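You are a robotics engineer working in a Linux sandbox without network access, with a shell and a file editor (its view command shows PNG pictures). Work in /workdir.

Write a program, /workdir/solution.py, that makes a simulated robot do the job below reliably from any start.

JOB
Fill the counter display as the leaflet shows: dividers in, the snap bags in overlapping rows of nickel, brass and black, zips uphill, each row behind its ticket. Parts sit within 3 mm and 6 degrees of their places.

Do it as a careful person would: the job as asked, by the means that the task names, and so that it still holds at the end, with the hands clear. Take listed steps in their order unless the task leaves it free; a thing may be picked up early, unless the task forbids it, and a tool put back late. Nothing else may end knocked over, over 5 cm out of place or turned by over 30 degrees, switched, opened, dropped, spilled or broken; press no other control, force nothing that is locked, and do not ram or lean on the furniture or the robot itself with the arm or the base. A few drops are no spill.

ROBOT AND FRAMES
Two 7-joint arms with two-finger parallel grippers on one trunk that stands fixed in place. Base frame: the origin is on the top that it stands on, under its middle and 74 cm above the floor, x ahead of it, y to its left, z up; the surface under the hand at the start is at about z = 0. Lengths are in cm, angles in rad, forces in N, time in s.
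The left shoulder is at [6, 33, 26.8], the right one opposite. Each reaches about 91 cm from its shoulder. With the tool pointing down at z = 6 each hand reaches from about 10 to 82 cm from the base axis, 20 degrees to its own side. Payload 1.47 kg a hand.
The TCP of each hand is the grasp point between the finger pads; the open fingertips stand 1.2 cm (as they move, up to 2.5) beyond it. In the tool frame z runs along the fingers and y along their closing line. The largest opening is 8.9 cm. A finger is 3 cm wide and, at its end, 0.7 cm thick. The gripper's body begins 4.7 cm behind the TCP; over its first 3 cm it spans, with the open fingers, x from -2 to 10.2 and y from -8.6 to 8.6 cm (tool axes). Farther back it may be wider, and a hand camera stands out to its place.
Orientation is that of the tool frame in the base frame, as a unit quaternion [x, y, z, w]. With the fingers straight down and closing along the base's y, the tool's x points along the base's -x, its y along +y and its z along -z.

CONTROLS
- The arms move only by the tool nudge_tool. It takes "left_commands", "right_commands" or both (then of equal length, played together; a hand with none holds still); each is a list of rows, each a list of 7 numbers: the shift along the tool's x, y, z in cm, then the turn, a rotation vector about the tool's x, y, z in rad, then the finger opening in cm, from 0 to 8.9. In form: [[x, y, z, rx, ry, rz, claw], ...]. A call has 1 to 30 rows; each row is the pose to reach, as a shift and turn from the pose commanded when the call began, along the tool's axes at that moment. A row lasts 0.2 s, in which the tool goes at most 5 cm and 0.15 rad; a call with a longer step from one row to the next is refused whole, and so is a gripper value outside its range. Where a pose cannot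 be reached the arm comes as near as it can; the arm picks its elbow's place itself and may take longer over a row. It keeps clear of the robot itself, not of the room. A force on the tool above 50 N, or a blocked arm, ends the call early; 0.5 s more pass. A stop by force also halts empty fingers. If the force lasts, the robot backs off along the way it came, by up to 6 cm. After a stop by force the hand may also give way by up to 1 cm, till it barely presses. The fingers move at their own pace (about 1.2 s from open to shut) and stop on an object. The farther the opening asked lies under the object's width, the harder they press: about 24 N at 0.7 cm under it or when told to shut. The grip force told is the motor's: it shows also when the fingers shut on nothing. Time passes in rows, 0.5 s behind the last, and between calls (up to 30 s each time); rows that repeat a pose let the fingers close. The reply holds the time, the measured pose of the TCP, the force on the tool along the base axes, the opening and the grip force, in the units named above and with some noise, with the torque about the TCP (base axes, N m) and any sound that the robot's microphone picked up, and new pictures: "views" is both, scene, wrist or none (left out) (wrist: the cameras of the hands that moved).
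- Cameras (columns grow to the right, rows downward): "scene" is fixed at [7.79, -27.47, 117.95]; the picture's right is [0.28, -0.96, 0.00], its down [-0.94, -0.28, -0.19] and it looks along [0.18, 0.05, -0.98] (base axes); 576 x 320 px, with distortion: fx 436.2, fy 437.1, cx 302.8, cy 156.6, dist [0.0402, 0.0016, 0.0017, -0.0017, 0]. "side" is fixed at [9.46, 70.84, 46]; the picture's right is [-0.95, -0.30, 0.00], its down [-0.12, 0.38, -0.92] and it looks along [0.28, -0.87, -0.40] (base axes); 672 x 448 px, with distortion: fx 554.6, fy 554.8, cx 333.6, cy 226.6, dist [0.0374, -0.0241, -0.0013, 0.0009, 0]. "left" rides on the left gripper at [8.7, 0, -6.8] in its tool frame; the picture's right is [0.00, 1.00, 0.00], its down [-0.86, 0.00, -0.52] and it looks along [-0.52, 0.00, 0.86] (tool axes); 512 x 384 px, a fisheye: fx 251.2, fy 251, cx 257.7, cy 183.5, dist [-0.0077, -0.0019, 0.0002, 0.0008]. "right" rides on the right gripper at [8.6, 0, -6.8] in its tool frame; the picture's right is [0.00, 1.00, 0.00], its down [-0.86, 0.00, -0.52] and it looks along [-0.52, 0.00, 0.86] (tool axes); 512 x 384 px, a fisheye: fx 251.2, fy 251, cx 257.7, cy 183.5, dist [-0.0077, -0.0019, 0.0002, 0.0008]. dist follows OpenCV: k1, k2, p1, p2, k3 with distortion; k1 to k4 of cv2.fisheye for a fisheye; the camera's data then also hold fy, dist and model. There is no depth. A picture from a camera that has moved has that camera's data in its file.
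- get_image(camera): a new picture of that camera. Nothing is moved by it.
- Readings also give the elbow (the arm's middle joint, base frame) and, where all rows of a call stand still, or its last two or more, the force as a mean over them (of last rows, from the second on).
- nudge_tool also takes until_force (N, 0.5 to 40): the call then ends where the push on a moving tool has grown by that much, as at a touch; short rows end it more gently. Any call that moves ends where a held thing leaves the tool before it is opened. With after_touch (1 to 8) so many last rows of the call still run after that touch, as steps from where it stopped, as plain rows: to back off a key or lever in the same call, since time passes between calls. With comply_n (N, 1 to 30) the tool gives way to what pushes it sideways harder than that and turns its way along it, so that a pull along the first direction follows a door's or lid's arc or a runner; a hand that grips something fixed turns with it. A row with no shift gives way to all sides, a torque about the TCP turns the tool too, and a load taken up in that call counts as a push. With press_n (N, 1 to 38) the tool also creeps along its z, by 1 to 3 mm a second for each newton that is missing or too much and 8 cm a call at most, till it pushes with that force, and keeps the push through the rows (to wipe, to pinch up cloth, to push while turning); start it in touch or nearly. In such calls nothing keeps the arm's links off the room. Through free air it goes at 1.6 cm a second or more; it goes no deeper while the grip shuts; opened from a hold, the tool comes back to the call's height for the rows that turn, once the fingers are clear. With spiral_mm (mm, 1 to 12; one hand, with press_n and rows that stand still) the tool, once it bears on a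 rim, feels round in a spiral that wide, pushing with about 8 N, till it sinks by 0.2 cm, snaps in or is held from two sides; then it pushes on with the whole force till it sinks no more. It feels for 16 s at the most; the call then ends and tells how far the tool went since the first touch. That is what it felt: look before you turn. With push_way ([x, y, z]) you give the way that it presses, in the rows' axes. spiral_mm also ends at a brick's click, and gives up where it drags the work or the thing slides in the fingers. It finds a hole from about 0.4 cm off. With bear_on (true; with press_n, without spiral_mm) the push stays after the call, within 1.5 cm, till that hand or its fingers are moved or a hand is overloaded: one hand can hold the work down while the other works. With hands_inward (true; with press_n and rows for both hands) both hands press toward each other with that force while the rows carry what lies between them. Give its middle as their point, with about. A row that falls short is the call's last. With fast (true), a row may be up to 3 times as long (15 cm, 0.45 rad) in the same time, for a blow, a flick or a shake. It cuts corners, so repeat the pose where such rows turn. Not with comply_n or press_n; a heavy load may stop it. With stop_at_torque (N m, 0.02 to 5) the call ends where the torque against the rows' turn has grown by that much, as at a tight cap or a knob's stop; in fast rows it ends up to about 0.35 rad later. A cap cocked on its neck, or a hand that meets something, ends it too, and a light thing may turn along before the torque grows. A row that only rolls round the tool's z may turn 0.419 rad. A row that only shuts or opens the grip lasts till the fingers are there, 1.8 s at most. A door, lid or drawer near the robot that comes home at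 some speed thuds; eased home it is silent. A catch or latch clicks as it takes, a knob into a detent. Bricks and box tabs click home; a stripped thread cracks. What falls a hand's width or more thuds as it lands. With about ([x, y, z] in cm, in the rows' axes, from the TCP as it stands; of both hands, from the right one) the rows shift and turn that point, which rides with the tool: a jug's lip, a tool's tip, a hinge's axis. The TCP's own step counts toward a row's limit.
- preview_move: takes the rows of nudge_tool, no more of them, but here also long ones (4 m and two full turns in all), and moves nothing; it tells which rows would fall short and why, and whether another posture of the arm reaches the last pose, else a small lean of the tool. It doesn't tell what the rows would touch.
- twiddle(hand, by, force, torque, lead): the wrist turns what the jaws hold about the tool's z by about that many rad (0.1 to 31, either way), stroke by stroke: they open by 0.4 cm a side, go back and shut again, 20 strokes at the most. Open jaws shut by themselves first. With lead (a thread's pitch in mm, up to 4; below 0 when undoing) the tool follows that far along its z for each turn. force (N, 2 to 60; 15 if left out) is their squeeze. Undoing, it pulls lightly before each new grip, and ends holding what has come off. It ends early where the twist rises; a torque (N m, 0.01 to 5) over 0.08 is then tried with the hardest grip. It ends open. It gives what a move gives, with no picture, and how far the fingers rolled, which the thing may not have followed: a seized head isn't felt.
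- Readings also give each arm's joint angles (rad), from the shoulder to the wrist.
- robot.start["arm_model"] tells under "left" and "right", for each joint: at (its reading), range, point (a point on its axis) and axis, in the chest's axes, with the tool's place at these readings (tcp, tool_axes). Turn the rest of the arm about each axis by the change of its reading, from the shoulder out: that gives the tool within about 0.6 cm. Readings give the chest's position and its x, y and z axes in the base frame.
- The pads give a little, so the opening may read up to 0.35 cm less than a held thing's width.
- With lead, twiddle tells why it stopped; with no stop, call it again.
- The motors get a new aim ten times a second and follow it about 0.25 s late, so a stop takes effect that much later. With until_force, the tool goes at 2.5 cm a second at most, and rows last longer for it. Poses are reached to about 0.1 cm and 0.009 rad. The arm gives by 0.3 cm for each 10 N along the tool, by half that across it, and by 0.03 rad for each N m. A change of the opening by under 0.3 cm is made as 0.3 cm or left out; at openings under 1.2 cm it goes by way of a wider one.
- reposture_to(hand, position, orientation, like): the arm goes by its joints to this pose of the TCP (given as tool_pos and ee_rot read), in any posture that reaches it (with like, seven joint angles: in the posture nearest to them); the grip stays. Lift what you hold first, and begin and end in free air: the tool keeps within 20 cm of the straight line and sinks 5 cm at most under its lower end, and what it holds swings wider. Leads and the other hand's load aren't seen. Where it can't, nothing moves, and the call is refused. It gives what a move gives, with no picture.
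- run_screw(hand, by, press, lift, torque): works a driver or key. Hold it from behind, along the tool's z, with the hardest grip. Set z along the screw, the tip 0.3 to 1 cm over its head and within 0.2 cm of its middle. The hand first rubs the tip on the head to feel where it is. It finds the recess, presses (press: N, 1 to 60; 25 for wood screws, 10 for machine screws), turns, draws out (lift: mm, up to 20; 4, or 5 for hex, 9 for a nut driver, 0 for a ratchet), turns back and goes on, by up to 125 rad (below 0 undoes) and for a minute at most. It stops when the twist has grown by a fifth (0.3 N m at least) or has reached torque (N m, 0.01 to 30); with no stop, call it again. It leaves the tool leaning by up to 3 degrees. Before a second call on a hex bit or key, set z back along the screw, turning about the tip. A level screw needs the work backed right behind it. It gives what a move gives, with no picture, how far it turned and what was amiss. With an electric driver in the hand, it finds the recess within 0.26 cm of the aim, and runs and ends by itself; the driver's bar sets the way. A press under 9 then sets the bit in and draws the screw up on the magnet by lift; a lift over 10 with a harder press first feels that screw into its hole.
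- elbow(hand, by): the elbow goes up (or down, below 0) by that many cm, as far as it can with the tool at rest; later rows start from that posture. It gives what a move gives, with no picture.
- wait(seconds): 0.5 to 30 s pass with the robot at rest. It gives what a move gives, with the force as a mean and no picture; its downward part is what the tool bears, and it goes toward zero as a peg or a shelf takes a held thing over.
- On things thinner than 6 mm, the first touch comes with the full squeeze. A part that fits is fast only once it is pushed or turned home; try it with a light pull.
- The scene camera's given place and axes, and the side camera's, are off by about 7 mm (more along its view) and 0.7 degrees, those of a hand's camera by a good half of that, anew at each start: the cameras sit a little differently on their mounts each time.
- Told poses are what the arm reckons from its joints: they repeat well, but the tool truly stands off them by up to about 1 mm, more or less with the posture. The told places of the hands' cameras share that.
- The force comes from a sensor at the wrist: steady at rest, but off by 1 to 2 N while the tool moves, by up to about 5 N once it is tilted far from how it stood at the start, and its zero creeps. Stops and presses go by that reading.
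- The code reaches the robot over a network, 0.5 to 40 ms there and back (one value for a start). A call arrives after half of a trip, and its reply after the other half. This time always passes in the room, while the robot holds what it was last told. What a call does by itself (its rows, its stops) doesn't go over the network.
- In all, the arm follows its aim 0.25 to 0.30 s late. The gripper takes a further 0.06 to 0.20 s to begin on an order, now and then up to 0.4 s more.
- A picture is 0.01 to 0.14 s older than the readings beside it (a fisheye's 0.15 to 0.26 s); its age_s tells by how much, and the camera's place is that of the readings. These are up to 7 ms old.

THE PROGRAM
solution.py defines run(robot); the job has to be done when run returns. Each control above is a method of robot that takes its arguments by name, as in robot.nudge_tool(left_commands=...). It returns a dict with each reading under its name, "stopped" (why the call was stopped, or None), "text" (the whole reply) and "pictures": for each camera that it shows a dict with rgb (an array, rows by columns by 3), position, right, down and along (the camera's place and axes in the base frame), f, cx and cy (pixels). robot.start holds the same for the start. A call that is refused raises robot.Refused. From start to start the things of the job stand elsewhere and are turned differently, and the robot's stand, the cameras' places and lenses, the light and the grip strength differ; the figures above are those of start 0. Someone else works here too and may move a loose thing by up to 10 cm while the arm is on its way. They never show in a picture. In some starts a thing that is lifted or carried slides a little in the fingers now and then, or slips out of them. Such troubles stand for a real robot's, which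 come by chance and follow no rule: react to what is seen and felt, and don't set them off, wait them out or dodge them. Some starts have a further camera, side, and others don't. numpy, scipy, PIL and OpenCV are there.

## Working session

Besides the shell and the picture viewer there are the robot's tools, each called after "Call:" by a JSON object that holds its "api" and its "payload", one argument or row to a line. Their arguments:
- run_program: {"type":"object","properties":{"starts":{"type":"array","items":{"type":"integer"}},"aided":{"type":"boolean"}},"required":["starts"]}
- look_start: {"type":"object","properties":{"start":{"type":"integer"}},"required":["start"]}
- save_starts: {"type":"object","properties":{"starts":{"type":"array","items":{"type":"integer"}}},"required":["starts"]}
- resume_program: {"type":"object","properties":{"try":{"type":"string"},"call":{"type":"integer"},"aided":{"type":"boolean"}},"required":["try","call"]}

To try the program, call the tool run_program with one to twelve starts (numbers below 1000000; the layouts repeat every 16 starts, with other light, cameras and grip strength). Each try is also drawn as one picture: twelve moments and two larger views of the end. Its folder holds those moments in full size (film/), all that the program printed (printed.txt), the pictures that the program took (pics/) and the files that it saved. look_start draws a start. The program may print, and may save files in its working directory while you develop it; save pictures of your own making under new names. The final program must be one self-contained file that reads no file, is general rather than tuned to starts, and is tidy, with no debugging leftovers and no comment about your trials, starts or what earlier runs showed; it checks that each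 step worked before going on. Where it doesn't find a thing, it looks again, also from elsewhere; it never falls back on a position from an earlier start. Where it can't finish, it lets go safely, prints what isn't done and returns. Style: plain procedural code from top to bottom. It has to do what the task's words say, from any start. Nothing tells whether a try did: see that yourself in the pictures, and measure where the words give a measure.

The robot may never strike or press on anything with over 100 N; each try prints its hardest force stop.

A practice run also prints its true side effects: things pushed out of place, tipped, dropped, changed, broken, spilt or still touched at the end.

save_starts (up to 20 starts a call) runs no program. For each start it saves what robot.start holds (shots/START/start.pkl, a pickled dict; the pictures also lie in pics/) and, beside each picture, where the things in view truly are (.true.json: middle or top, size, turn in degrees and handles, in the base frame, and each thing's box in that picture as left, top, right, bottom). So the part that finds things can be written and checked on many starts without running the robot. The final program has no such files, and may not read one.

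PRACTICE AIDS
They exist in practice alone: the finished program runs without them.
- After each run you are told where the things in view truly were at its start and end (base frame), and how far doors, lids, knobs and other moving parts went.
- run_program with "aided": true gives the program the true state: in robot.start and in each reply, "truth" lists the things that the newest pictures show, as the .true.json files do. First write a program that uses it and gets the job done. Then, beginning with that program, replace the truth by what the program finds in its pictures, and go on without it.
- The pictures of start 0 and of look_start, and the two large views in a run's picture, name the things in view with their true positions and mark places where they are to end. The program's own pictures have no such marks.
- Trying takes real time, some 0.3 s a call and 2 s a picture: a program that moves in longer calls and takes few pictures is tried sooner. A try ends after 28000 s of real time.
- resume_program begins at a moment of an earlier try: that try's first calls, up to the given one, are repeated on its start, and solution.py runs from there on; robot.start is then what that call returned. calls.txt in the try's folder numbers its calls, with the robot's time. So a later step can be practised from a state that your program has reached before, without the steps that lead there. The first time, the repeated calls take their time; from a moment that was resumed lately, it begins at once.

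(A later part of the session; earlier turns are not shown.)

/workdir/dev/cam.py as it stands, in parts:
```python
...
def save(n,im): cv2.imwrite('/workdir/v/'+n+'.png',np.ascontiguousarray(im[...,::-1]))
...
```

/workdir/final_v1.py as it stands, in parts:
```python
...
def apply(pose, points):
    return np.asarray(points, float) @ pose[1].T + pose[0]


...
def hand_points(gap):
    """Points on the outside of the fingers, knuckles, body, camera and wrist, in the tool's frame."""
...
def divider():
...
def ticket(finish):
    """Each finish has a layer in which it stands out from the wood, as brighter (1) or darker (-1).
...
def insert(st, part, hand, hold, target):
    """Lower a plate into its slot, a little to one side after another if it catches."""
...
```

```bash
cd /workdir/dev; sed -n 700,900p p5_job.py
```

```text
    places = [turned(place, half) for kind, place in st['emptied'][::-1] for half in (0, np.pi)
              if kind['kind'] == 'bag' and not in_display(st, place[0]) and apart(place[0], pose[0]) > 8]
    part['missed'] = True
    for hand, _, at, options in pinches(st, part, pose):
        for place in places:
            back = chain(shifted(place, Z), chain(invert(pose), at))
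            if reach_for(st, hand, back, 6.2, 5.6):
                pinch(st, part, pose, hand, at, options)
                set_down(st, hand, back)
                part['missed'] = False
                return place
    raise Setback(f"the fallen {part['name']} is out of reach")


def in_lane(st, part, seat):
    """A bag's pose near a seat in the display, from the pictures around it, as (score, pose)."""
    return search(st['around'], PILE_RIM[COLOUR[part['finish']]], seat, (1.6, 2.6), 0.1, degrees(-24, 24, 2))[0]


def take_back(st, part, pose, targets):
    """Get a fallen bag one step nearer to the open table. Returns its pose there, or None.

    The fingers fit beside a bag in a lane only when it lies straight in the middle, so it is first drawn there."""
    seat, tier = min(((chain(st['display'], bag_spot(finish, tier)), tier) for finish in FINISHES for tier in range(3)),
                     key=lambda s: apart(apply(s[0], 0.5 * Y), pose[0]))
    skew = wrap(yaw_of(pose[1]) - yaw_of(seat[1]), np.pi)
    low = in_display(st, pose[0]) and apply(invert(seat), pose[0])[2] < 2.4
    if not (part['missed'] or low and abs(skew) < 0.35):
        return lift_off(st, part, flat_pose(*pose[0][:2], yaw_of(pose[1]), pose[0][2]))
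    part['missed'] = False
    if not in_display(st, pose[0]):
        drag(st, shifted(level(pose), pose[0][2] * Z), 0.8, bag_goals(st, part, level(pose), targets))
        return None
    seen = in_lane(st, part, seat)[1]
    shift, rot = chain(invert(seat), seen)
    straight = chain(seat, (shift[1] * Y, np.eye(3)))
    note('  lane', shift, np.degrees(yaw_of(rot)), np.degrees(skew), low)  #dbg
    askew = 0.35 < abs(skew) < 1.3
    if low and abs(shift[0]) < 0.25 and abs(yaw_of(rot)) < 0.13 and not askew:
        narrow = {**part, **bag(part['finish'], tier), 'open': (5.4, 5.2), 'seen from above': 0 * X}
        return relay(st, narrow, straight, targets)
    middle, skew = (pose[0], np.clip(skew, -0.6, 0.6)) if askew else (apply(seen, 0.9 * Z), yaw_of(rot))
    drag(st, flat_pose(*middle[:2], yaw_of(seat[1]) + skew, middle[2]), 1.2,
         [flat_pose(*apply(straight, 0.9 * Z)[:2], yaw_of(seat[1]), middle[2])])
    return None


# ---------------------------------------------------------------- the job

def spot_of(part, target):
    """Where a part comes to rest; a bag is let go a little uphill of that."""
    return chain(target, (-part['lead'] * Y, np.eye(3)))


def sits_right(seat, score, pose, leeway):
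    """Whether a bag rests on its seat. With its zip downhill, the pile would lie farther up."""
    shift, rot = chain(invert(seat), pose)
    note('  misfit %.2f' % score, shift, np.degrees(yaw_of(rot)).round(), leeway)  #dbg
    return score > 0.25 and abs(shift[0]) < leeway and abs(shift[1] - 0.35) < 0.8 and abs(yaw_of(rot)) < 0.36 * leeway


def bring(st, part, source, plan):
    """Carry a part to its target. Returns that target, or None if the part hasn't come to rest there."""
    hand, target = plan[0], plan[3]
    if hand not in st['calibrated']:
        calibrate_hand(st, hand)
    note(part['name'], 'at', source[0], 'plan', plan[0], plan[1][1][:, 2], plan[2][0][1])  #dbg
    deliver(st, part, hand, pick(st, part, source, plan), target)
    view = snap(st, hand)
    track_display(st, view, trust=0.5)
    note('  TRUE', truth_in_display(part, spot_of(part, target)))  #dbg
    seat = chain(st['display'], spot_of(part, target))
    if part['kind'] == 'bag' and not sits_right(seat, *fit_pile(view, part, seat, 1.2, 14), 0.65):
        st['dropped'] = level(seat)
        return None
    return target


def attempt_bag(st, part, targets):
    """Take a bag one step on from where it is thought to be. Returns the target that it is now on, or None."""
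    fallen = st['dropped'] and find_bag(st, part, st['dropped'][0])
    on_table = not fallen or fallen[0][2] < 1.7 and not in_display(st, fallen[0])
    source = on_table and inspect(st, part, level(fallen or part['near']))
    if fallen and not source:
        seat = chain(st['display'], spot_of(part, targets[0][1]))
        on_seat = np.linalg.norm(fallen[0] - apply(seat, [0, 0.35, 0.9])) < 1.3
        if on_seat and sits_right(seat, *in_lane(st, part, seat), 0.25):
            return targets[0][1]
        st['dropped'] = level(fallen)
        place = take_back(st, part, fallen, targets)
        if place:
            part['near'], st['dropped'] = place, None
        return None
    part['near'], st['dropped'] = source, None
    plan = source and choose(st, part, source, targets)
    if plan and part['failures'] % 4 != 3:
        return bring(st, part, source, plan)
    if source:
        part['near'] = ((not plan and relay(st, part, source, targets))
                        or drag(st, source, 1.7, bag_goals(st, part, source, targets)))
    return None


def attempt_plate(st, part, targets):
    """Take a plate one step on from where it is thought to be. Returns the target that it is now on, or None."""
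    source = None if st['dropped'] else inspect(st, part, part['near'])
    if not source:
        fallen = find_plate(st, part, (st['dropped'] or part['near'])[0])
        if fallen and fallen[1][2, 1] < 0.66:
            st['dropped'] = level(fallen)
            return stand_up(st, part, fallen, targets)
        source = fallen and chain(fallen, part['fallen']['upright'])
        in_slot = source[0][2] < 0.6 and source[1][2, 2] > 0.98 if source else st['dropped']
        source = (in_slot and inspect(st, part, level(source or part['near']))) or source
    if source and part['kind'] == 'ticket':
        rearward = st['display'][1][:, 1] if in_display(st, source[0]) else source[0]
        source = source if source[1][:, 1] @ rearward > 0 else turned(source, np.pi)
    plan = source and choose(st, part, source, targets)
    part['near'] = st['dropped'] = plan and level(source)
    return plan and bring(st, part, source, plan)


def bag_spot(finish, tier):
    rot = turn(X, SLOPE)
    return np.array([LANE_X[finish], RAMP_Y[tier], FLOOR_Z]) + rot @ [0, 3.5, 0.12], rot


def free_spots(st, part):
    """Where the part may go, as (cost, pose in the display's frame)."""
    if part['kind'] == 'bag':
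        return [(0, bag_spot(part['finish'], part['tier']))]
    if part['kind'] == 'ticket':
        return [(4 * half, flat_pose(LANE_X[part['finish']], POCKET_Y, half * np.pi, 0.2)) for half in (0, 1)]
    free = [x for x in (-SLOT_X, SLOT_X) if all(abs(spot[0][0] - x) > 1 for _, spot in st['done'])]
    return [(0, flat_pose(x, 0.9, yaw, 0.2)) for x in free for yaw in (np.pi / 2, -np.pi / 2)]


def fill(st, part):
    """Fetch a part and put it in its place."""
    targets = [(cost, chain(spot, (part['lead'] * Y, np.eye(3)))) for cost, spot in free_spots(st, part)]
    attempt = attempt_bag if part['kind'] == 'bag' else attempt_plate
    part['failures'], part['missed'], st['dropped'] = 0, False, None
    for guess in guesses(st, part, targets[0][1]):
        part['near'], limit = guess, min(part['failures'] + 10, MOST_FAILURES)
        while part['near'] and part['failures'] < limit:
            try:
                target = attempt(st, part, targets)
                if target:
                    st['done'].append((part, spot_of(part, target)))
                    return
            except Setback as reason:
                note('SETBACK', reason)  #dbg
                if 'slipped' in str(reason): after_slip(st, part)  #dbg
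                put_back(st)
            part['failures'] += bool(part['near'])
        if part['failures'] == MOST_FAILURES:
            break
    raise Setback(f"no {part['name']} can be found and brought to its place")


def check_dividers(st):
    """Feel whether the dividers are still home after the bags have gone in between them, and press them down if not."""
    for part, spot in [done for done in st['done'] if done[0]['kind'] == 'divider']:
        for force in (4, 12, 4, 20, 4):
            plan = choose(st, part, chain(st['display'], spot), [(0, spot)], st['calibrated'])
            if not plan:
                break
            hand, top = plan[0], touching(chain(chain(st['display'], spot), plan[1]), spot[0][2] + part['top'])
            if not travel(st, hand, shifted(top, 5 * Z), plan[2]):
                break
            high = press_top(st, hand, top, force)
            rise(st, hand, top[0][2] + 5)
            if force == 4 and high < 0.25:
                break
        else:
            raise Setback("a divider stands too high and won't go down")


def begin(robot):
    start = robot.start
    st = {'robot': robot, 'now': start, 'arms': {h: read_arm(start, h) for h in HANDS}, 'hands': HANDS,
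          'gap': dict.fromkeys(HANDS, 8.9), 'mount': {h: np.zeros(6) for h in HANDS}, 'calibrated': [],
          'working': None, 'load': None, 'surveyed': False, 'display': None, 'dropped': None,
          'dice': np.random.default_rng(0),
          'tall': [], 'partner': [], 'refused': [], 'emptied': [], 'falls': [], 'done': []}
    st['aim'] = {h: pose_now(st, h) for h in HANDS}
    st['lens'] = {h: chain(invert(st['aim'][h]), make_view(start['pictures'][h])['told']) for h in HANDS}
    st['stand'] = stand_solids(st)
    return st


def withdraw(st):
    """Put down whatever is still held and take the hand away from the display."""
    try:
        put_back(st)
        if st['working'] and not park(st, st['working']):
            rise(st, st['working'], HIGH)
    except (Setback, st['robot'].Refused) as reason:
        print("The hand can't be taken away:", reason)
```

```bash
cd /workdir; python - <<'E'
from PIL import Image
import json
def crop(p,b,s=3):
    im=Image.open(p).convert('RGB').crop(b); return im.resize((im.width*s,im.height*s),Image.LANCZOS)
ims=[Image.open(f'runs/049_start202/pics/{n}_right.png').convert('RGB') for n in ('109','112','128')]
ims+= [Image.open(f'runs/049_start202/pics/{n}_right.png').convert('RGB') for n in ('131','149','153')]
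W=Image.new('RGB',(512*3,384*2))
for i,im in enumerate(ims): W.paste(im,(512*(i%3),384*(i//3)))
W.save('v/a.png')
E
grep -n "nudge\|spiral" runs/049_start202/calls.txt | sed -n 70,100p | cut -c1-200; sed -n 365,400p dev/p4_see.py; grep -n "def truth_in_display" -A14 dev/dbg.py
```

```text
180:180 256.8 s nudge_tool
181:181 257.9 s nudge_tool
182:182 258.9 s nudge_tool
183:183 269.0 s nudge_tool
184:184 269.9 s nudge_tool
185:185 271.1 s nudge_tool
186:186 272.3 s nudge_tool
187:187 273.1 s nudge_tool
188:188 274.9 s nudge_tool
189:189 275.9 s nudge_tool
190:190 277.1 s nudge_tool
191:191 278.1 s nudge_tool
def ticket(finish):
    """Each finish has a layer in which it stands out from the wood, as brighter (1) or darker (-1).

    A ticket that lies flat is so thin that only the corners of leaning fingers get hold of it."""
    colour, layer, sign = {'nickel': (GREY, TINT, 1), 'brass': (YELLOW, HAZE, -1), 'black': (DARK, LIGHT, -1)}[finish]
    rim = [edge([3.03 * end, 0, 1.8], [3.03 * end, 0, 3.9], -sign * end * X, layer, 3) for end in (-1, 1)]
    rim.append(edge([-2.8, 0, 4.13], [2.8, 0, 4.13], -sign * Z, layer, 5))
    held = []
    for end in (-X, X):
        held += [edge(3 * end + 0.7 * Z, 3 * end + 3.7 * Z, Y, layer, 3, -0.1 * sign, end),
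                 edge(3 * end + [0, -0.05, 0.4], 3 * end + [0, 0.05, 0.4], -sign * end, layer, 1, 0, 4 * end),
                 edge(0.2 * end + 4 * Z, 2.8 * end + 4 * Z, Y, layer, 4, -0.1 * sign),
                 edge(3 * end + [0, -0.05, 4], 3 * end + [0, 0.05, 4], -sign * end, layer, 1, 0, -4 * end)]
    pinches = [(8 * (0.7 - lean), grip_on(-np.pi / 2, -lean, (0, -1.1 + 1.5 * np.cos(lean), -0.6), fingertip(6.0)))
               for lean in (0.7, 0.5)]
    return {'name': finish + ' ticket', 'kind': 'ticket', 'finish': finish,
            'fallen': {**fallen_plate(TICKET_RIM, colour, layer, sign), 'span': 6.0, 'give': 0.18, 'pinches': pinches},
            'pattern': pattern((TICKET_FACE, colour, 1), (TICKET_AROUND, colour, -1.2)),
            'yaws': degrees(0, 175, 5), 'look': (20, 0.25, (1.25, 1.57, 1.9)),
            'edges': np.vstack(rim), 'held edges': np.vstack(held), 'seen from above': 0 * Y,
            'top edges': top_edges([(-2.7, 2.7, 4.0)], 0.1 if finish == 'black' else -0.1),
            'grips': [(3 * abs(pitch), grip_on(heading, pitch, (2.4 * np.cos(heading) * -pitch, 0, 2.1)))
                      for heading in (0, np.pi) for pitch in (0, -0.25, 0.25, -0.5, 0.5, -0.7)],
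            'open': (2.0, 1.6), 'shut': 0.0, 'widths': (0.12, 0.255), 'release': 1.3, 'camera floor': 5.6,
            'lead': 0, 'aside': -1.6, 'allowed': 0.55, 'top': 4.0,
            'way in': ((-1.6, 4.0), (0, 2.4), (0, -0.1)), 'tries': ((0, 0), (0.2, 0), (-0.2, 0)),
            'points': corners((-3, 0, 3), (0,), (0.4, 4.0)),
            'solids': [solid(corners((-3.3, 3.3), (-0.4, 0.4), (0.4, 4.1)))]}


def bag(finish, tier=0):
    """Beside the dividers' tabs, the fingers must lean toward the bag's foot for the knuckles to stay clear."""
    colour = COLOUR[finish]
    leans = (0.19, 0.36, 0.52) if tier else (0.19, 0.36, 0.52, 0.75, 0)
    pinches = [(abs(y) + 2 * abs(skew), grip_on(side * np.pi / 2 + skew, 0, (0, y, -0.7), fingertip(4.8)))
               for side in (1, -1) for y in (0, -1.3, 1.3) for skew in (0, -0.3, 0.3)]
22:def truth_in_display(part, spot):
23-    T = _match(part); D = [t for t in TR['last'] if t['name'] == 'counter display']
24-    if not T or not D: return ''
25-    D = level(truth_pose(D[0]))
26-    if abs(wrap(yaw_of(D[1]) - yaw_of(TR['st']['display'][1]))) < 0.02: D = flat_pose(*D[0][:2], yaw_of(TR['st']['display'][1]))
27-    t = min(T, key=lambda t: apart(apply(invert(D), t['centre']), spot[0])); d = chain(invert(D), truth_pose(t))
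28-    return '%s yaw %.0f tilt %s' % (d[0], np.degrees(yaw_of(d[1])), t['tilt'])
29-def truth_held(part, expected):
30-    T = _match(part)
31-    if not T: return ''
32-    mid = apply(expected, {'divider': [0, 0, 2.7], 'ticket': [0, 0, 2.2], 'bag': [0, 1.0, 0.9]}[part['kind']])
33-    t = min(T, key=lambda t: np.linalg.norm(np.array(t['centre']) - mid))
34-    return '%s tilt %s' % ((np.array(t['centre']) - mid) @ expected[1], t['tilt'])
35-def watch(st):
36-    TR['st'] = st; robot = st['robot']; TR['t0'] = time.time()
```

View /workdir/v/a.png

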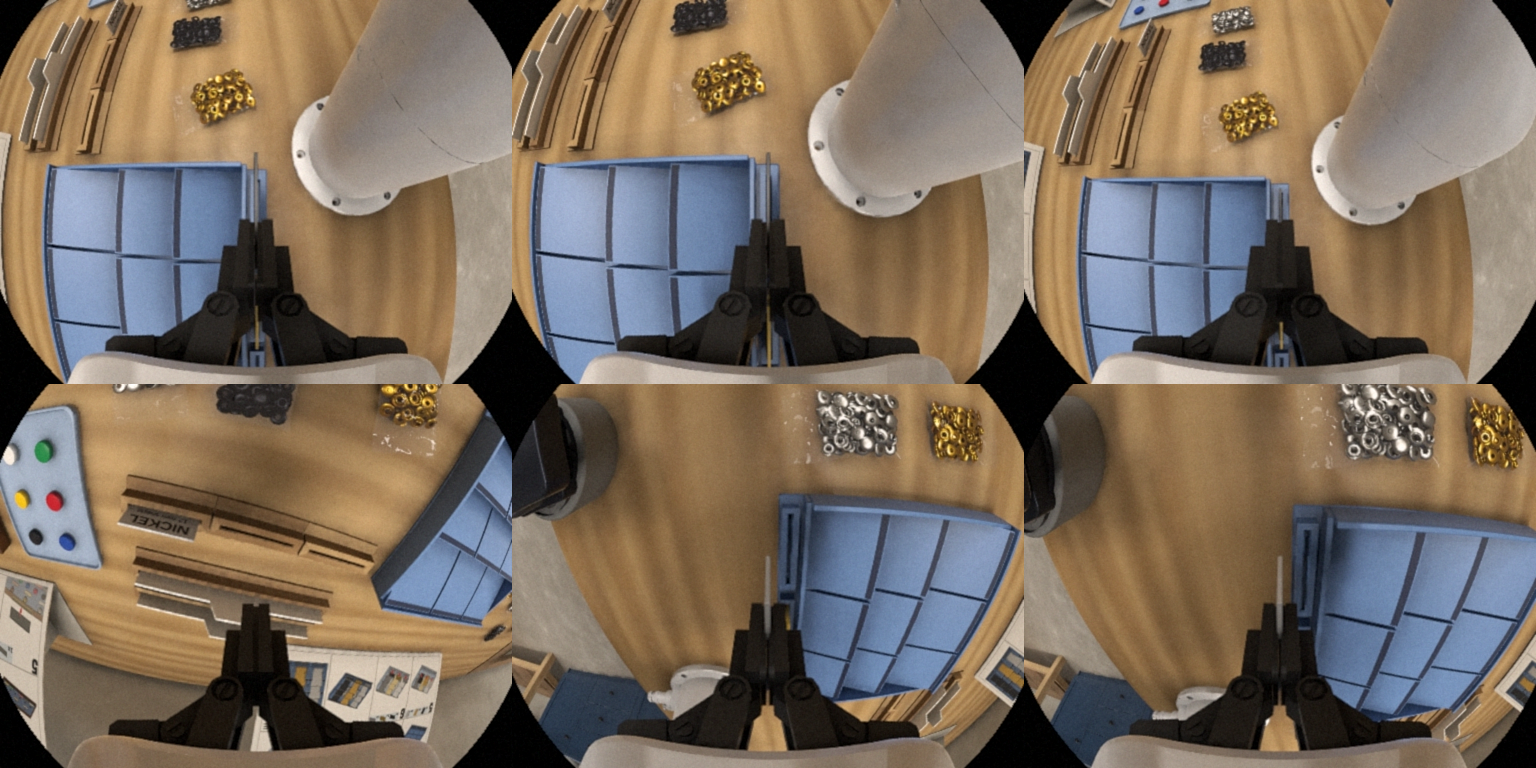

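```bash
cd /workdir/dev; grep -n "def grip_on" -A12 p*.py | cut -c1-170; grep -n "def hand_points" -A16 p*.py| cut -c1-170; grep -n "def fingertip" -A5 p*.py| cut -c1-170;  grep -n "def rise" -A12 p*.py| cut -c1-170; grep -n "def slide" -A26 p*.py| cut -c1-170; grep -n "def settle" -A26 p*.py| cut -c1-170; grep -n "def set_gap" -A14 p*.py| cut -c1-170; sed -n 335,364p p4_see.py; sed -n 205,235p p4_see.py
```

```text
p4_see.py:320:def grip_on(heading, pitch, tip, reach=2.35):
p4_see.py-321-    """The tool's pose in a part's frame, from the lowest point of the fingertips."""
p4_see.py-322-    rot = tool_down(heading, pitch)
p4_see.py-323-    return np.array(tip, float) + 1.5 * abs(np.sin(pitch)) * Z - reach * rot[:, 2], rot
p4_see.py-324-
p4_see.py-325-
p4_see.py-326-def fallen_plate(rim, colour, layer, sign):
p4_see.py-327-    """The looks of a plate's face, in a frame with y toward its top edge and z out of that face."""
p4_see.py-328-    starts = np.c_[rim, np.zeros(len(rim))]
p4_see.py-329-    ways = np.roll(starts, -1, 0) - starts
p4_see.py-330-    edges = np.vstack([edge(start + 0.05 * way, start + 0.95 * way, sign * np.cross(Z, way) / length, layer,
p4_see.py-331-                            round(np.sqrt(6 * length)))
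p4_see.py-332-                       for start, way, length in zip(starts, ways, np.linalg.norm(ways, axis=1))])
p2_arm.py:84:def hand_points(gap):
p2_arm.py-85-    """Points on the outside of the fingers, knuckles, body, camera and wrist, in the tool's frame."""
p2_arm.py-86-    g, tip = gap / 2, fingertip(gap)
p2_arm.py-87-    rings = [(1.5, g + 0.75, tip), (1.7, g + 1.6, tip - 3.7), (1.3, g + 4.1, tip - 6.1),
p2_arm.py-88-             (2.2, 5.6, -4.7), (3.0, 5.8, -9), (3.2, 3.2, -15), (3.5, 3.5, -21), (4.5, 4.5, -27)]
p2_arm.py-89-    points = [corners((-a, 0, a), (-b, b), (z,)) for a, b, z in rings]
p2_arm.py-90-    camera = [corners((x,), (-1.9, 1.9), (z,)) for x, z in ((7.3, -7.5), (10.2, -5.9), (10.2, -9))]
p2_arm.py-91-    wrist = [corners((-4.5, 4.5), (0,), (-15, -21, -27)), corners((0,), (-4.5, 4.5), (-15, -21))]
p2_arm.py-92-    return np.vstack(points + camera + wrist)
p2_arm.py-93-
p2_arm.py-94-
p2_arm.py-95-def stand_solids(st):
p2_arm.py-96-    """The arms' columns, with the distance that the robot keeps from them, the camera post and the back wall."""
p2_arm.py-97-    columns = [solid(st['arms'][h]['base'] + np.r_[7.9 * RING - Z, 7.9 * RING + 33 * Z]) for h in HANDS]
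p2_arm.py-98-    return columns + [solid(np.r_[6 * RING - Z, 6 * RING + 6 * Z]), solid(corners((-11, 9.5), (-4, 4), (7, 13.5))),
p2_arm.py-99-                      solid(np.r_[3.5 * RING, 3.5 * RING + [-14, 0, 65]]),
p2_arm.py-100-                      solid(corners((WALL_X, WALL_X + 60), (-200, 200), (0, 200)))]
p2_arm.py:79:def fingertip(gap):
p2_arm.py-80-    """How far the fingertips stand beyond the TCP at this opening."""
p2_arm.py-81-    return np.sqrt(5.5 ** 2 - (gap / 2 - 0.894) ** 2) - 3.0
p2_arm.py-82-
p2_arm.py-83-
p2_arm.py-84-def hand_points(gap):
p2_arm.py:268:def rise(st, hand, height, step=3.0):
p2_arm.py-269-    here = st['aim'][hand]
p2_arm.py-270-    if here[0][2] < height - 0.2:
p2_arm.py-271-        slide(st, hand, shifted(here, (height - here[0][2]) * Z), step)
p2_arm.py-272-
p2_arm.py-273-
p2_arm.py-274-def park(st, hand):
p2_arm.py-275-    """Swing an arm out to its own side, above everything on the table."""
p2_arm.py-276-    base = st['arms'][hand]['base']
p2_arm.py-277-    side = np.sign(base[1])
p2_arm.py-278-    rise(st, hand, 12)
p2_arm.py-279-    tries = [(base + [10, 44 * side, HIGH], tool_down(side * heading)) for heading in (0, -1.5, 3, -3)]
p2_arm.py-280-    options = [(o[0] + effort(o[1], joints_now(st, hand)), pose, o) for pose in tries
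--
p4_see.py:158:    def rise_at(offset, sign):
p4_see.py-159-        ends = []
p4_see.py-160-        for side in (1, -1):
p4_see.py-161-            spots = line[:, :, None] + (steps + offset[:, None] + side)[:, None, :, None] * normal[:, None, None]
p4_see.py-162-            spots = spots.astype(np.float32).reshape(len(index), -1, 2)
p4_see.py-163-            values = cv2.remap(image, spots[..., 0], spots[..., 1], cv2.INTER_CUBIC, borderMode=cv2.BORDER_REPLICATE)
p4_see.py-164-            ends.append(values.reshape(len(index), 7, len(steps), -1).mean(1))
p4_see.py-165-        return sign[:, None] * (ends[0] - ends[1])[index, :, layer]
p4_see.py-166-
p4_see.py-167-    stripe = (rise_at(half, np.sign(band)) + rise_at(-half, -np.sign(band))) / 2
p4_see.py-168-    response = np.where(band[:, None] == 0, rise_at(0 * half, np.ones(len(index))), stripe)
p4_see.py-169-    top = np.argmax(response, 1)
p4_see.py-170-    k = np.clip(top, 1, len(steps) - 2)
p2_arm.py:185:def slide(st, hand, pose, step=3.0, **guard):
p2_arm.py-186-    """Move the tool straight to the pose. Returns whether it got there without a stop."""
p2_arm.py-187-    while True:
p2_arm.py-188-        rows, last = rows_to(st, hand, pose, step)
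p2_arm.py-189-        aim = chain(st['aim'][hand], (np.array(rows[-1][:3]), rotmat(np.array(rows[-1][3:6]))))
p2_arm.py-190-        arrived = settle(st, hand, st['robot'].nudge_tool(**{hand + '_commands': rows}, **guard), aim)
p2_arm.py-191-        if last or not arrived:
p2_arm.py-192-            return arrived
p2_arm.py-193-
p2_arm.py-194-
p2_arm.py-195-def can_slide(st, hand, pose):
p2_arm.py-196-    rows = rows_to(st, hand, pose, 1.5)[0]
p2_arm.py-197-    return 'fall short' not in st['robot'].preview_move(**{hand + '_commands': rows})['text']
p2_arm.py-198-
p2_arm.py-199-
p2_arm.py-200-def set_gap(st, hand, gap):
p2_arm.py-201-    """Open or shut the fingers. Returns the opening that they reach."""
p2_arm.py-202-    if gap != st['gap'][hand]:
p2_arm.py-203-        st['gap'][hand] = float(gap)
p2_arm.py-204-        st['now'] = st['robot'].nudge_tool(**{hand + '_commands': [[0, 0, 0, 0, 0, 0, float(gap)]]})
p2_arm.py-205-    return gap_now(st, hand)
p2_arm.py-206-
p2_arm.py-207-
p2_arm.py-208-def route(st, hand, goal, points):
p2_arm.py-209-    """Postures that lead clear of everything from where the arm is to the goal, or None."""
p2_arm.py-210-    start, limits = joints_now(st, hand), st['arms'][hand]['range']
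p2_arm.py-211-    ends = margins(st, hand, np.array([start, goal]), points).min(0)
p2_arm.py:165:def settle(st, hand, reply, aim):
p2_arm.py-166-    """Take note of a move's outcome. Returns whether the hand got to its aim; raises Setback if it lost its load."""
p2_arm.py-167-    st['now'] = reply
p2_arm.py-168-    arrived = not reply['stopped'] and np.linalg.norm(aim[0] - pose_now(st, hand)[0]) < 0.6
p2_arm.py-169-    st['aim'][hand] = aim if arrived else pose_now(st, hand)
p2_arm.py-170-    if st['load'] and ('left the tool' in (reply['stopped'] or '') or gap_now(st, hand) < st['load']['least gap']):
p2_arm.py-171-        name, st['load'], st['dropped'] = st['load']['name'], None, flat_pose(*st['aim'][hand][0][:2], 0)
p2_arm.py-172-        st['falls'].append((name, st['dropped']))
p2_arm.py-173-        raise Setback(f'the {name} slipped out of the fingers')
p2_arm.py-174-    return arrived
p2_arm.py-175-
p2_arm.py-176-
p2_arm.py-177-def rows_to(st, hand, pose, step):
p2_arm.py-178-    """The first call's rows on the straight way to the pose, and whether they get there."""
p2_arm.py-179-    shift, rot = chain(invert(st['aim'][hand]), pose)
p2_arm.py-180-    move = np.r_[shift, rotvec(rot)]
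p2_arm.py-181-    count = int(np.ceil(max(1, np.linalg.norm(shift) / step, np.linalg.norm(move[3:]) / min(0.12, step * 0.15))))
p2_arm.py-182-    return [[*map(float, move * k / count), st['gap'][hand]] for k in range(1, min(count, 30) + 1)], count <= 30
p2_arm.py-183-
p2_arm.py-184-
p2_arm.py-185-def slide(st, hand, pose, step=3.0, **guard):
p2_arm.py-186-    """Move the tool straight to the pose. Returns whether it got there without a stop."""
p2_arm.py-187-    while True:
p2_arm.py-188-        rows, last = rows_to(st, hand, pose, step)
p2_arm.py-189-        aim = chain(st['aim'][hand], (np.array(rows[-1][:3]), rotmat(np.array(rows[-1][3:6]))))
p2_arm.py-190-        arrived = settle(st, hand, st['robot'].nudge_tool(**{hand + '_commands': rows}, **guard), aim)
p2_arm.py-191-        if last or not arrived:
p2_arm.py:200:def set_gap(st, hand, gap):
p2_arm.py-201-    """Open or shut the fingers. Returns the opening that they reach."""
p2_arm.py-202-    if gap != st['gap'][hand]:
p2_arm.py-203-        st['gap'][hand] = float(gap)
p2_arm.py-204-        st['now'] = st['robot'].nudge_tool(**{hand + '_commands': [[0, 0, 0, 0, 0, 0, float(gap)]]})
p2_arm.py-205-    return gap_now(st, hand)
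p2_arm.py-206-
p2_arm.py-207-
p2_arm.py-208-def route(st, hand, goal, points):
p2_arm.py-209-    """Postures that lead clear of everything from where the arm is to the goal, or None."""
p2_arm.py-210-    start, limits = joints_now(st, hand), st['arms'][hand]['range']
p2_arm.py-211-    ends = margins(st, hand, np.array([start, goal]), points).min(0)
p2_arm.py-212-    floor = CARRY_FLOOR if st['surveyed'] else HIGH - 5
p2_arm.py-213-    least = np.minimum(ends - 0.2, [floor] + [2.0] * (len(ends) - 1))
p2_arm.py-214-
            'edges': edges, 'squeeze': 0.5, 'upright': ((starts[0, 1] - 0.35) * Y, turn(X, -np.pi / 2))}


def divider():
    top = np.vstack([top_edges([(-9.7, -2.6, 3.2), (-1.3, 1.3, 5.0), (2.6, 9.7, 3.2)], -0.15)]
                    + 5 * [edge([10 * end, -0.08, 3.2], [10 * end, 0.08, 3.2], -end * X, LIGHT, 1) for end in (-1, 1)])
    sides = [edge([3 * end, 0.15 * side, 3.2], [9.7 * end, 0.15 * side, 3.2], -side * Y, GLARE, 10)
             for end in (-1, 1) for side in (-1, 1)]
    beside = np.r_[DIVIDER_TOP + 0.9 * Y, DIVIDER_TOP - 0.9 * Y]
    within, beyond = (corners((-b, -a, a, b), (0,), (3.2,)) for a, b in ((9.4, 9.8), (10.3, 10.8)))
    rim = [(-10, -1.45), (10, -1.45), (10, 1.45), (2.3, 1.45), (1.6, 3.25), (-1.6, 3.25), (-2.3, 1.45), (-10, 1.45)]
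    pinches = [(abs(x) / 8, grip_on(heading, 0, (x, 0, -0.6), fingertip(2.8)))
               for x in (-8, -5.5, 5.5, 8) for heading in (0, np.pi)]
    tab = np.r_[corners((-2.4, 2.4), (-0.3, 0.3), (3.2,)), corners((-1.7, 1.7), (-0.3, 0.3), (5.05,))]
    return {'name': 'divider', 'kind': 'divider', 'finish': None,
            'fallen': {**fallen_plate(rim, WHITE, LIGHT, 1), 'span': 2.8, 'give': 0.25, 'pinches': pinches},
            'pattern': pattern((DIVIDER_TOP, WHITE, 0.8), (beside, WHITE, -1.2),
                               (within, WHITE, 0.5), (beyond, WHITE, -0.5)),
            'yaws': degrees(0, 178, 2), 'look': (21, -0.45, (0.35, -0.35)), 'seen from above': X + Y,
            'edges': top, 'top edges': top, 'held edges': np.vstack(sides + 7 * [DIVIDER_ENDS]),
            'grips': [(4 * abs(pitch), grip_on(heading, pitch, (0.7 * np.cos(heading), 0, 2.95)))
                      for heading in (0, np.pi) for pitch in (0, -0.2, 0.2, -0.4)],
            'open': (2.0, 1.7), 'shut': 0.0, 'widths': (0.245, 0.42), 'release': 1.4, 'camera floor': 6.2,
            'lead': 0, 'aside': 0, 'allowed': 0.7, 'top': 5.0,
            'way in': ((-0.2, 5.3), (-0.2, 4.5), (-0.2, 2.9), (0.08, 2.9), (0.03, -0.15)),
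            'tries': ((0, 0), (0.15, 0), (-0.15, 0), (0, 0.1), (0, -0.1), (0.3, 0), (-0.3, 0)),
            'points': corners(np.linspace(-10, 10, 7), (0,), (0.4, 3.2)),
            'solids': [solid(corners((-10, 10), (-0.3, 0.3), (0.4, 3.25))), solid(tab)]}


    return FLOOR_Z + (y - RAMP_Y[tier]) * np.tan(SLOPE)


def display_edges():
    rows = []
    for side in (-1, 1):
        x = side * SLOT_X
        for tier, (near, far, pieces) in enumerate([(-7, -3.9, 3), (-1.2, 1.9, 3), (4.6, 10.2, 5)]):
            rows.append(edge([x, near, ramp_z(tier, near)], [x, far, ramp_z(tier, far)], X, LIGHT, pieces, 0.205))
        rows.append(edge([side * 12.56, -9, 3.32], [side * 12.56, 8, 3.32], -side * X, HAZE, 10, 0, -side * X))
    for x in LANE_X.values():
        for tier, y in enumerate(STRIP_Y):
            z = ramp_z(tier, y)
            rows.append(edge([x - 3.3, y, z], [x + 3.3, y, z], [0, -0.93, -0.37], LIGHT, 4))
        mouth = np.array([x, POCKET_Y, POCKET_Z])
        rows.append(edge(mouth - 2.6 * X, mouth + 2.6 * X, Y, LIGHT, 4, 0.24))
        rows.append(edge(mouth + [-3.2, -0.68, 0], mouth + [3.2, -0.68, 0], Y, HAZE, 4, 0, 5 * Y))
        for end in (-X, X):
            rows.append(edge(mouth + 3.11 * end - 0.12 * Y, mouth + 3.11 * end + 0.12 * Y, end, LIGHT, 1))
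            rows.append(edge(mouth + 3.57 * end - 0.5 * Y, mouth + 3.57 * end + 0.5 * Y, -end, LIGHT, 1, 0, end / 3))
    rows.append(edge([-12, 11.38, 4.51], [12, 11.38, 4.51], -Y, HAZE, 12, 0, -Y))
    rows.append(edge([-12, -11.35, 0], [12, -11.35, 0], Z, HAZE, 12, 0, -Y))
    return np.vstack(rows)


def display_solids():
    boxes = [((-12.45, 12.45), (-11.3, 11.3), (0, 0.35)), ((-12.45, 12.45), (11.1, 11.3), (0, 4.45)),
             ((-12.45, 12.45), (-9.5, -9.3), (0, 2.6)), ((-12.45, -12.25), (-9.5, 11.3), (0, 3.25)),
             ((12.25, 12.45), (-9.5, 11.3), (0, 3.25))]
    ramps = [[[x, y, z] for x in (-12.2, 12.2) for y in RAMP_Y[k:k + 2] for z in (0, ramp_z(k, y) - 0.05)]
             for k in range(3)]
```

```bash
cd /workdir; ls runs/049_start203/pics | grep png | tail -14 | tr '\n' ' '; python - <<'E'
from PIL import Image
import glob
fs=sorted(glob.glob('runs/049_start203/pics/*.png'), key=lambda f:int(f.split('/')[-1].split('_')[0]))[-9:-3]
print(fs)
W=Image.new('RGB',(512*3,384*2))
for i,f in enumerate(fs): W.paste(Image.open(f).convert('RGB').resize((512,384)),(512*(i%3),384*(i//3)))
W.save('v/a.png')
E
```

```text
911_right.png 915_right.png 918_right.png 921_right.png 926_right.png 935_right.png 938_right.png 952_right.png 955_right.png 959_right.png 964_right.png 973_right.png 976_right.png 990_right.png ['runs/049_start203/pics/935_right.png', 'runs/049_start203/pics/938_right.png', 'runs/049_start203/pics/952_right.png', 'runs/049_start203/pics/955_right.png', 'runs/049_start203/pics/959_right.png', 'runs/049_start203/pics/964_right.png']
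```

View /workdir/v/a.png

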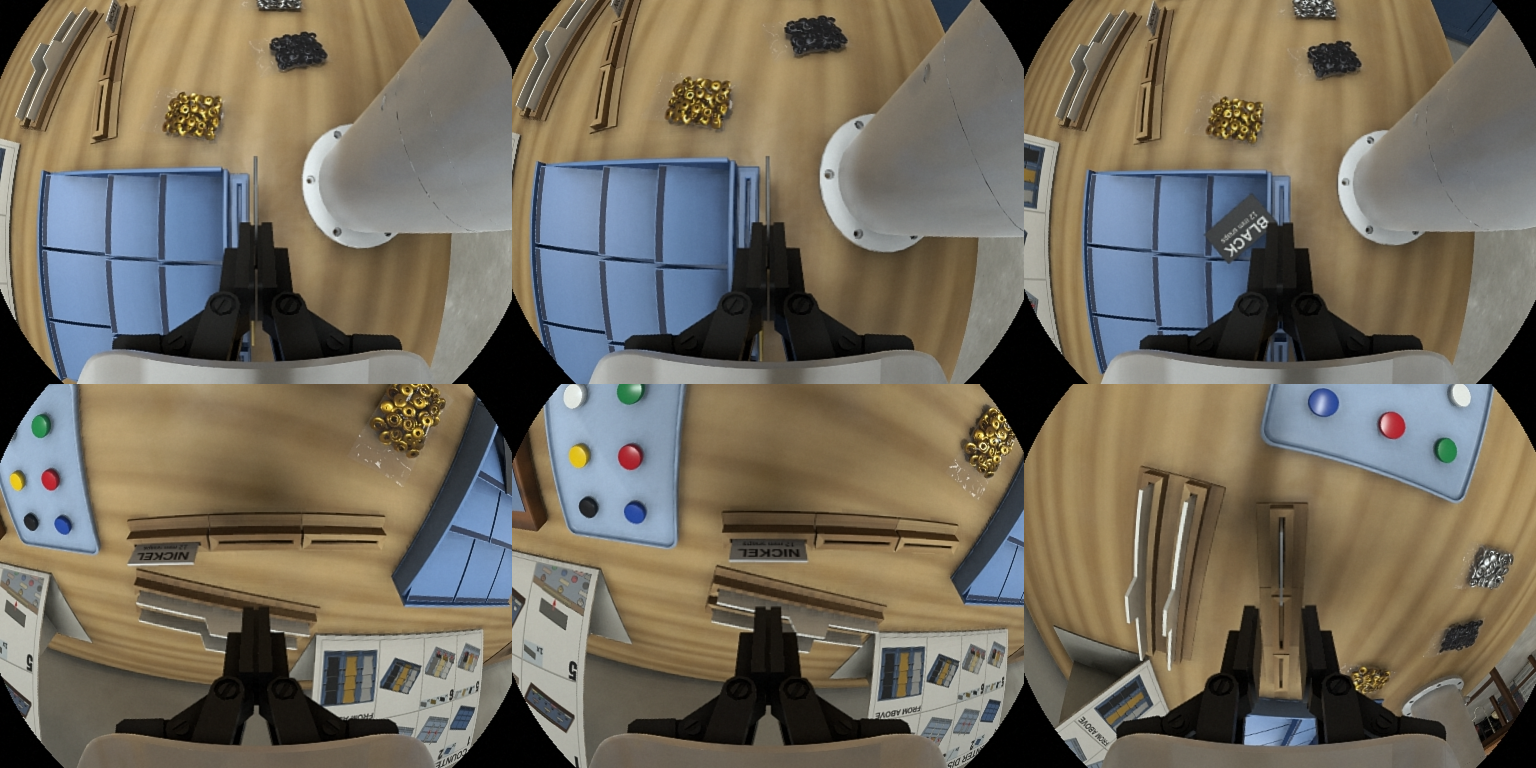

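```bash
cd /workdir/dev; cat > /tmp/g.py <<'E'
import sys; sys.path.insert(0,'/workdir')
import importlib.util
spec=importlib.util.spec_from_file_location('s','/workdir/final_v1.py'); s=importlib.util.module_from_spec(spec); spec.loader.exec_module(s)
import numpy as np
np.set_printoptions(precision=2,suppress=True)
for part in (s.ticket('black'), s.divider()):
  for pen,g in part['grips'][:len(part['grips'])//2]:
    P=s.apply(g,s.hand_points(0.0)); low=P[P[:,2]<P[:,2].min()+0.01]
    print(part['kind'],'z',g[1][:,2],'tcp',g[0],'lowest',low.mean(0),'n',len(low))
E
python /tmp/g.py; grep -h "ticket at" ../runs/04[0-9]_start*/notes.txt | sed 's/.*plan//' | awk '{print $1,$2,$3,$4,$5}' | sed 's/\[/ /g;s/\]/ /g;s/-0.00/0.00/g' | awk '{print $1,$2,$4}' | sort | uniq -c | sort -rn | head
```

```text
ticket z [ 0.  0. -1.] tcp [0.   0.   4.45] lowest [0.   0.   2.02] n 6
ticket z [-0.25  0.   -0.97] tcp [1.18 0.   4.75] lowest [2.03 0.   2.03] n 2
ticket z [ 0.25  0.   -0.97] tcp [-1.18  0.    4.75] lowest [-2.03  0.    2.03] n 2
ticket z [-0.48  0.   -0.88] tcp [2.33 0.   4.88] lowest [2.48 0.   2.03] n 2
ticket z [ 0.48  0.   -0.88] tcp [-2.33  0.    4.88] lowest [-2.48  0.    2.03] n 2
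ticket z [-0.64  0.   -0.76] tcp [3.19 0.   4.86] lowest [2.78 0.   2.04] n 2
divider z [ 0.  0. -1.] tcp [0.7 0.  5.3] lowest [0.7  0.   2.87] n 6
divider z [-0.2   0.   -0.98] tcp [1.17 0.   5.55] lowest [2.15 0.   2.87] n 2
divider z [ 0.2   0.   -0.98] tcp [0.23 0.   5.55] lowest [-0.75  0.    2.87] n 2
divider z [-0.39  0.   -0.92] tcp [1.62 0.   5.7 ] lowest [2.05 0.   2.88] n 2
    102 right 0.00 -1.00
     31 right 0.25 -0.97
     27 left 0.00 -1.00
     11 right 0.48 -0.88
     10 right 0.64 -0.76
      4 right -0.25 -0.97
```

```bash
cd /workdir; ls -d runs/0[34]*_start* | sed 's/runs\///; s/_start.*//' | sort | uniq -c | tr '\n' ';'; echo; for d in runs/0[2-4]*_start*; do if [ -f $d/notes.txt ] && ! grep -q "SAG\|DROP" $d/notes.txt && grep -q "front\|bag at" $d/notes.txt; then echo "$d $(grep -c 'slipped' $d/notes.txt) $(grep 'slipped' $d/notes.txt | sed 's/.*SETBACK the //; s/ slipped.*//' | tr '\n' ',') spirals $(grep -c '  spiral' $d/notes.txt)"; fi; done | awk '$2>0 || $NF>0' | tail -50
```

```text
     12 030;     12 031;      1 032;      1 033;     12 034;     10 035;      2 036;      2 037;      2 038;      8 039;     10 040;      8 041;     12 042;     12 043;     12 044;      8 045;     12 046;      1 047;      1 048;     10 049;
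runs/027_start43 0  spirals 2
runs/028_start48 0  spirals 1
runs/028_start49 0  spirals 2
runs/028_start50 0  spirals 2
runs/028_start53 0  spirals 2
runs/028_start54 0  spirals 2
runs/028_start56 0  spirals 2
runs/028_start58 0  spirals 2
runs/028_start60 0  spirals 1
runs/028_start61 0  spirals 2
runs/028_start67 0  spirals 1
runs/031_start108 1 brass bag, spirals 0
runs/042_start161 7 black bag,nickel bag,nickel bag,nickel bag,nickel bag,nickel bag,nickel bag, spirals 0
runs/042_start162 0  spirals 2
runs/042_start163 0  spirals 1
runs/042_start164 7 nickel bag,nickel bag,nickel bag,nickel bag,nickel bag,nickel bag,nickel bag, spirals 0
runs/042_start166 3 black bag,black bag,black bag, spirals 0
runs/042_start167 0  spirals 2
runs/042_start169 2 divider,nickel bag, spirals 1
runs/042_start170 0  spirals 1
runs/042_start171 3 black bag,black bag,black bag, spirals 0
runs/043_start173 1 black bag, spirals 0
runs/043_start174 0  spirals 2
runs/043_start175 0  spirals 2
runs/043_start176 0  spirals 1
runs/043_start177 0  spirals 3
runs/043_start178 1 nickel ticket, spirals 2
runs/043_start180 0  spirals 2
runs/043_start181 0  spirals 1
runs/043_start182 0  spirals 1
runs/043_start183 0  spirals 2
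runs/044_start184 0  spirals 2
runs/044_start185 0  spirals 2
runs/044_start186 1 brass bag, spirals 2
runs/044_start187 0  spirals 1
runs/044_start188 0  spirals 1
runs/044_start189 1 divider, spirals 2
runs/044_start190 0  spirals 1
runs/044_start191 0  spirals 2
runs/044_start192 0  spirals 3
runs/044_start193 0  spirals 1
runs/044_start195 0  spirals 3
runs/044_start211 0  spirals 1
runs/045_start102 0  spirals 1
runs/045_start103 0  spirals 2
runs/045_start108 0  spirals 2
runs/045_start3 1 brass bag, spirals 1
runs/045_start45 1 brass bag, spirals 3
runs/045_start55 0  spirals 2
runs/047_start200 1 brass bag, spirals 2
```

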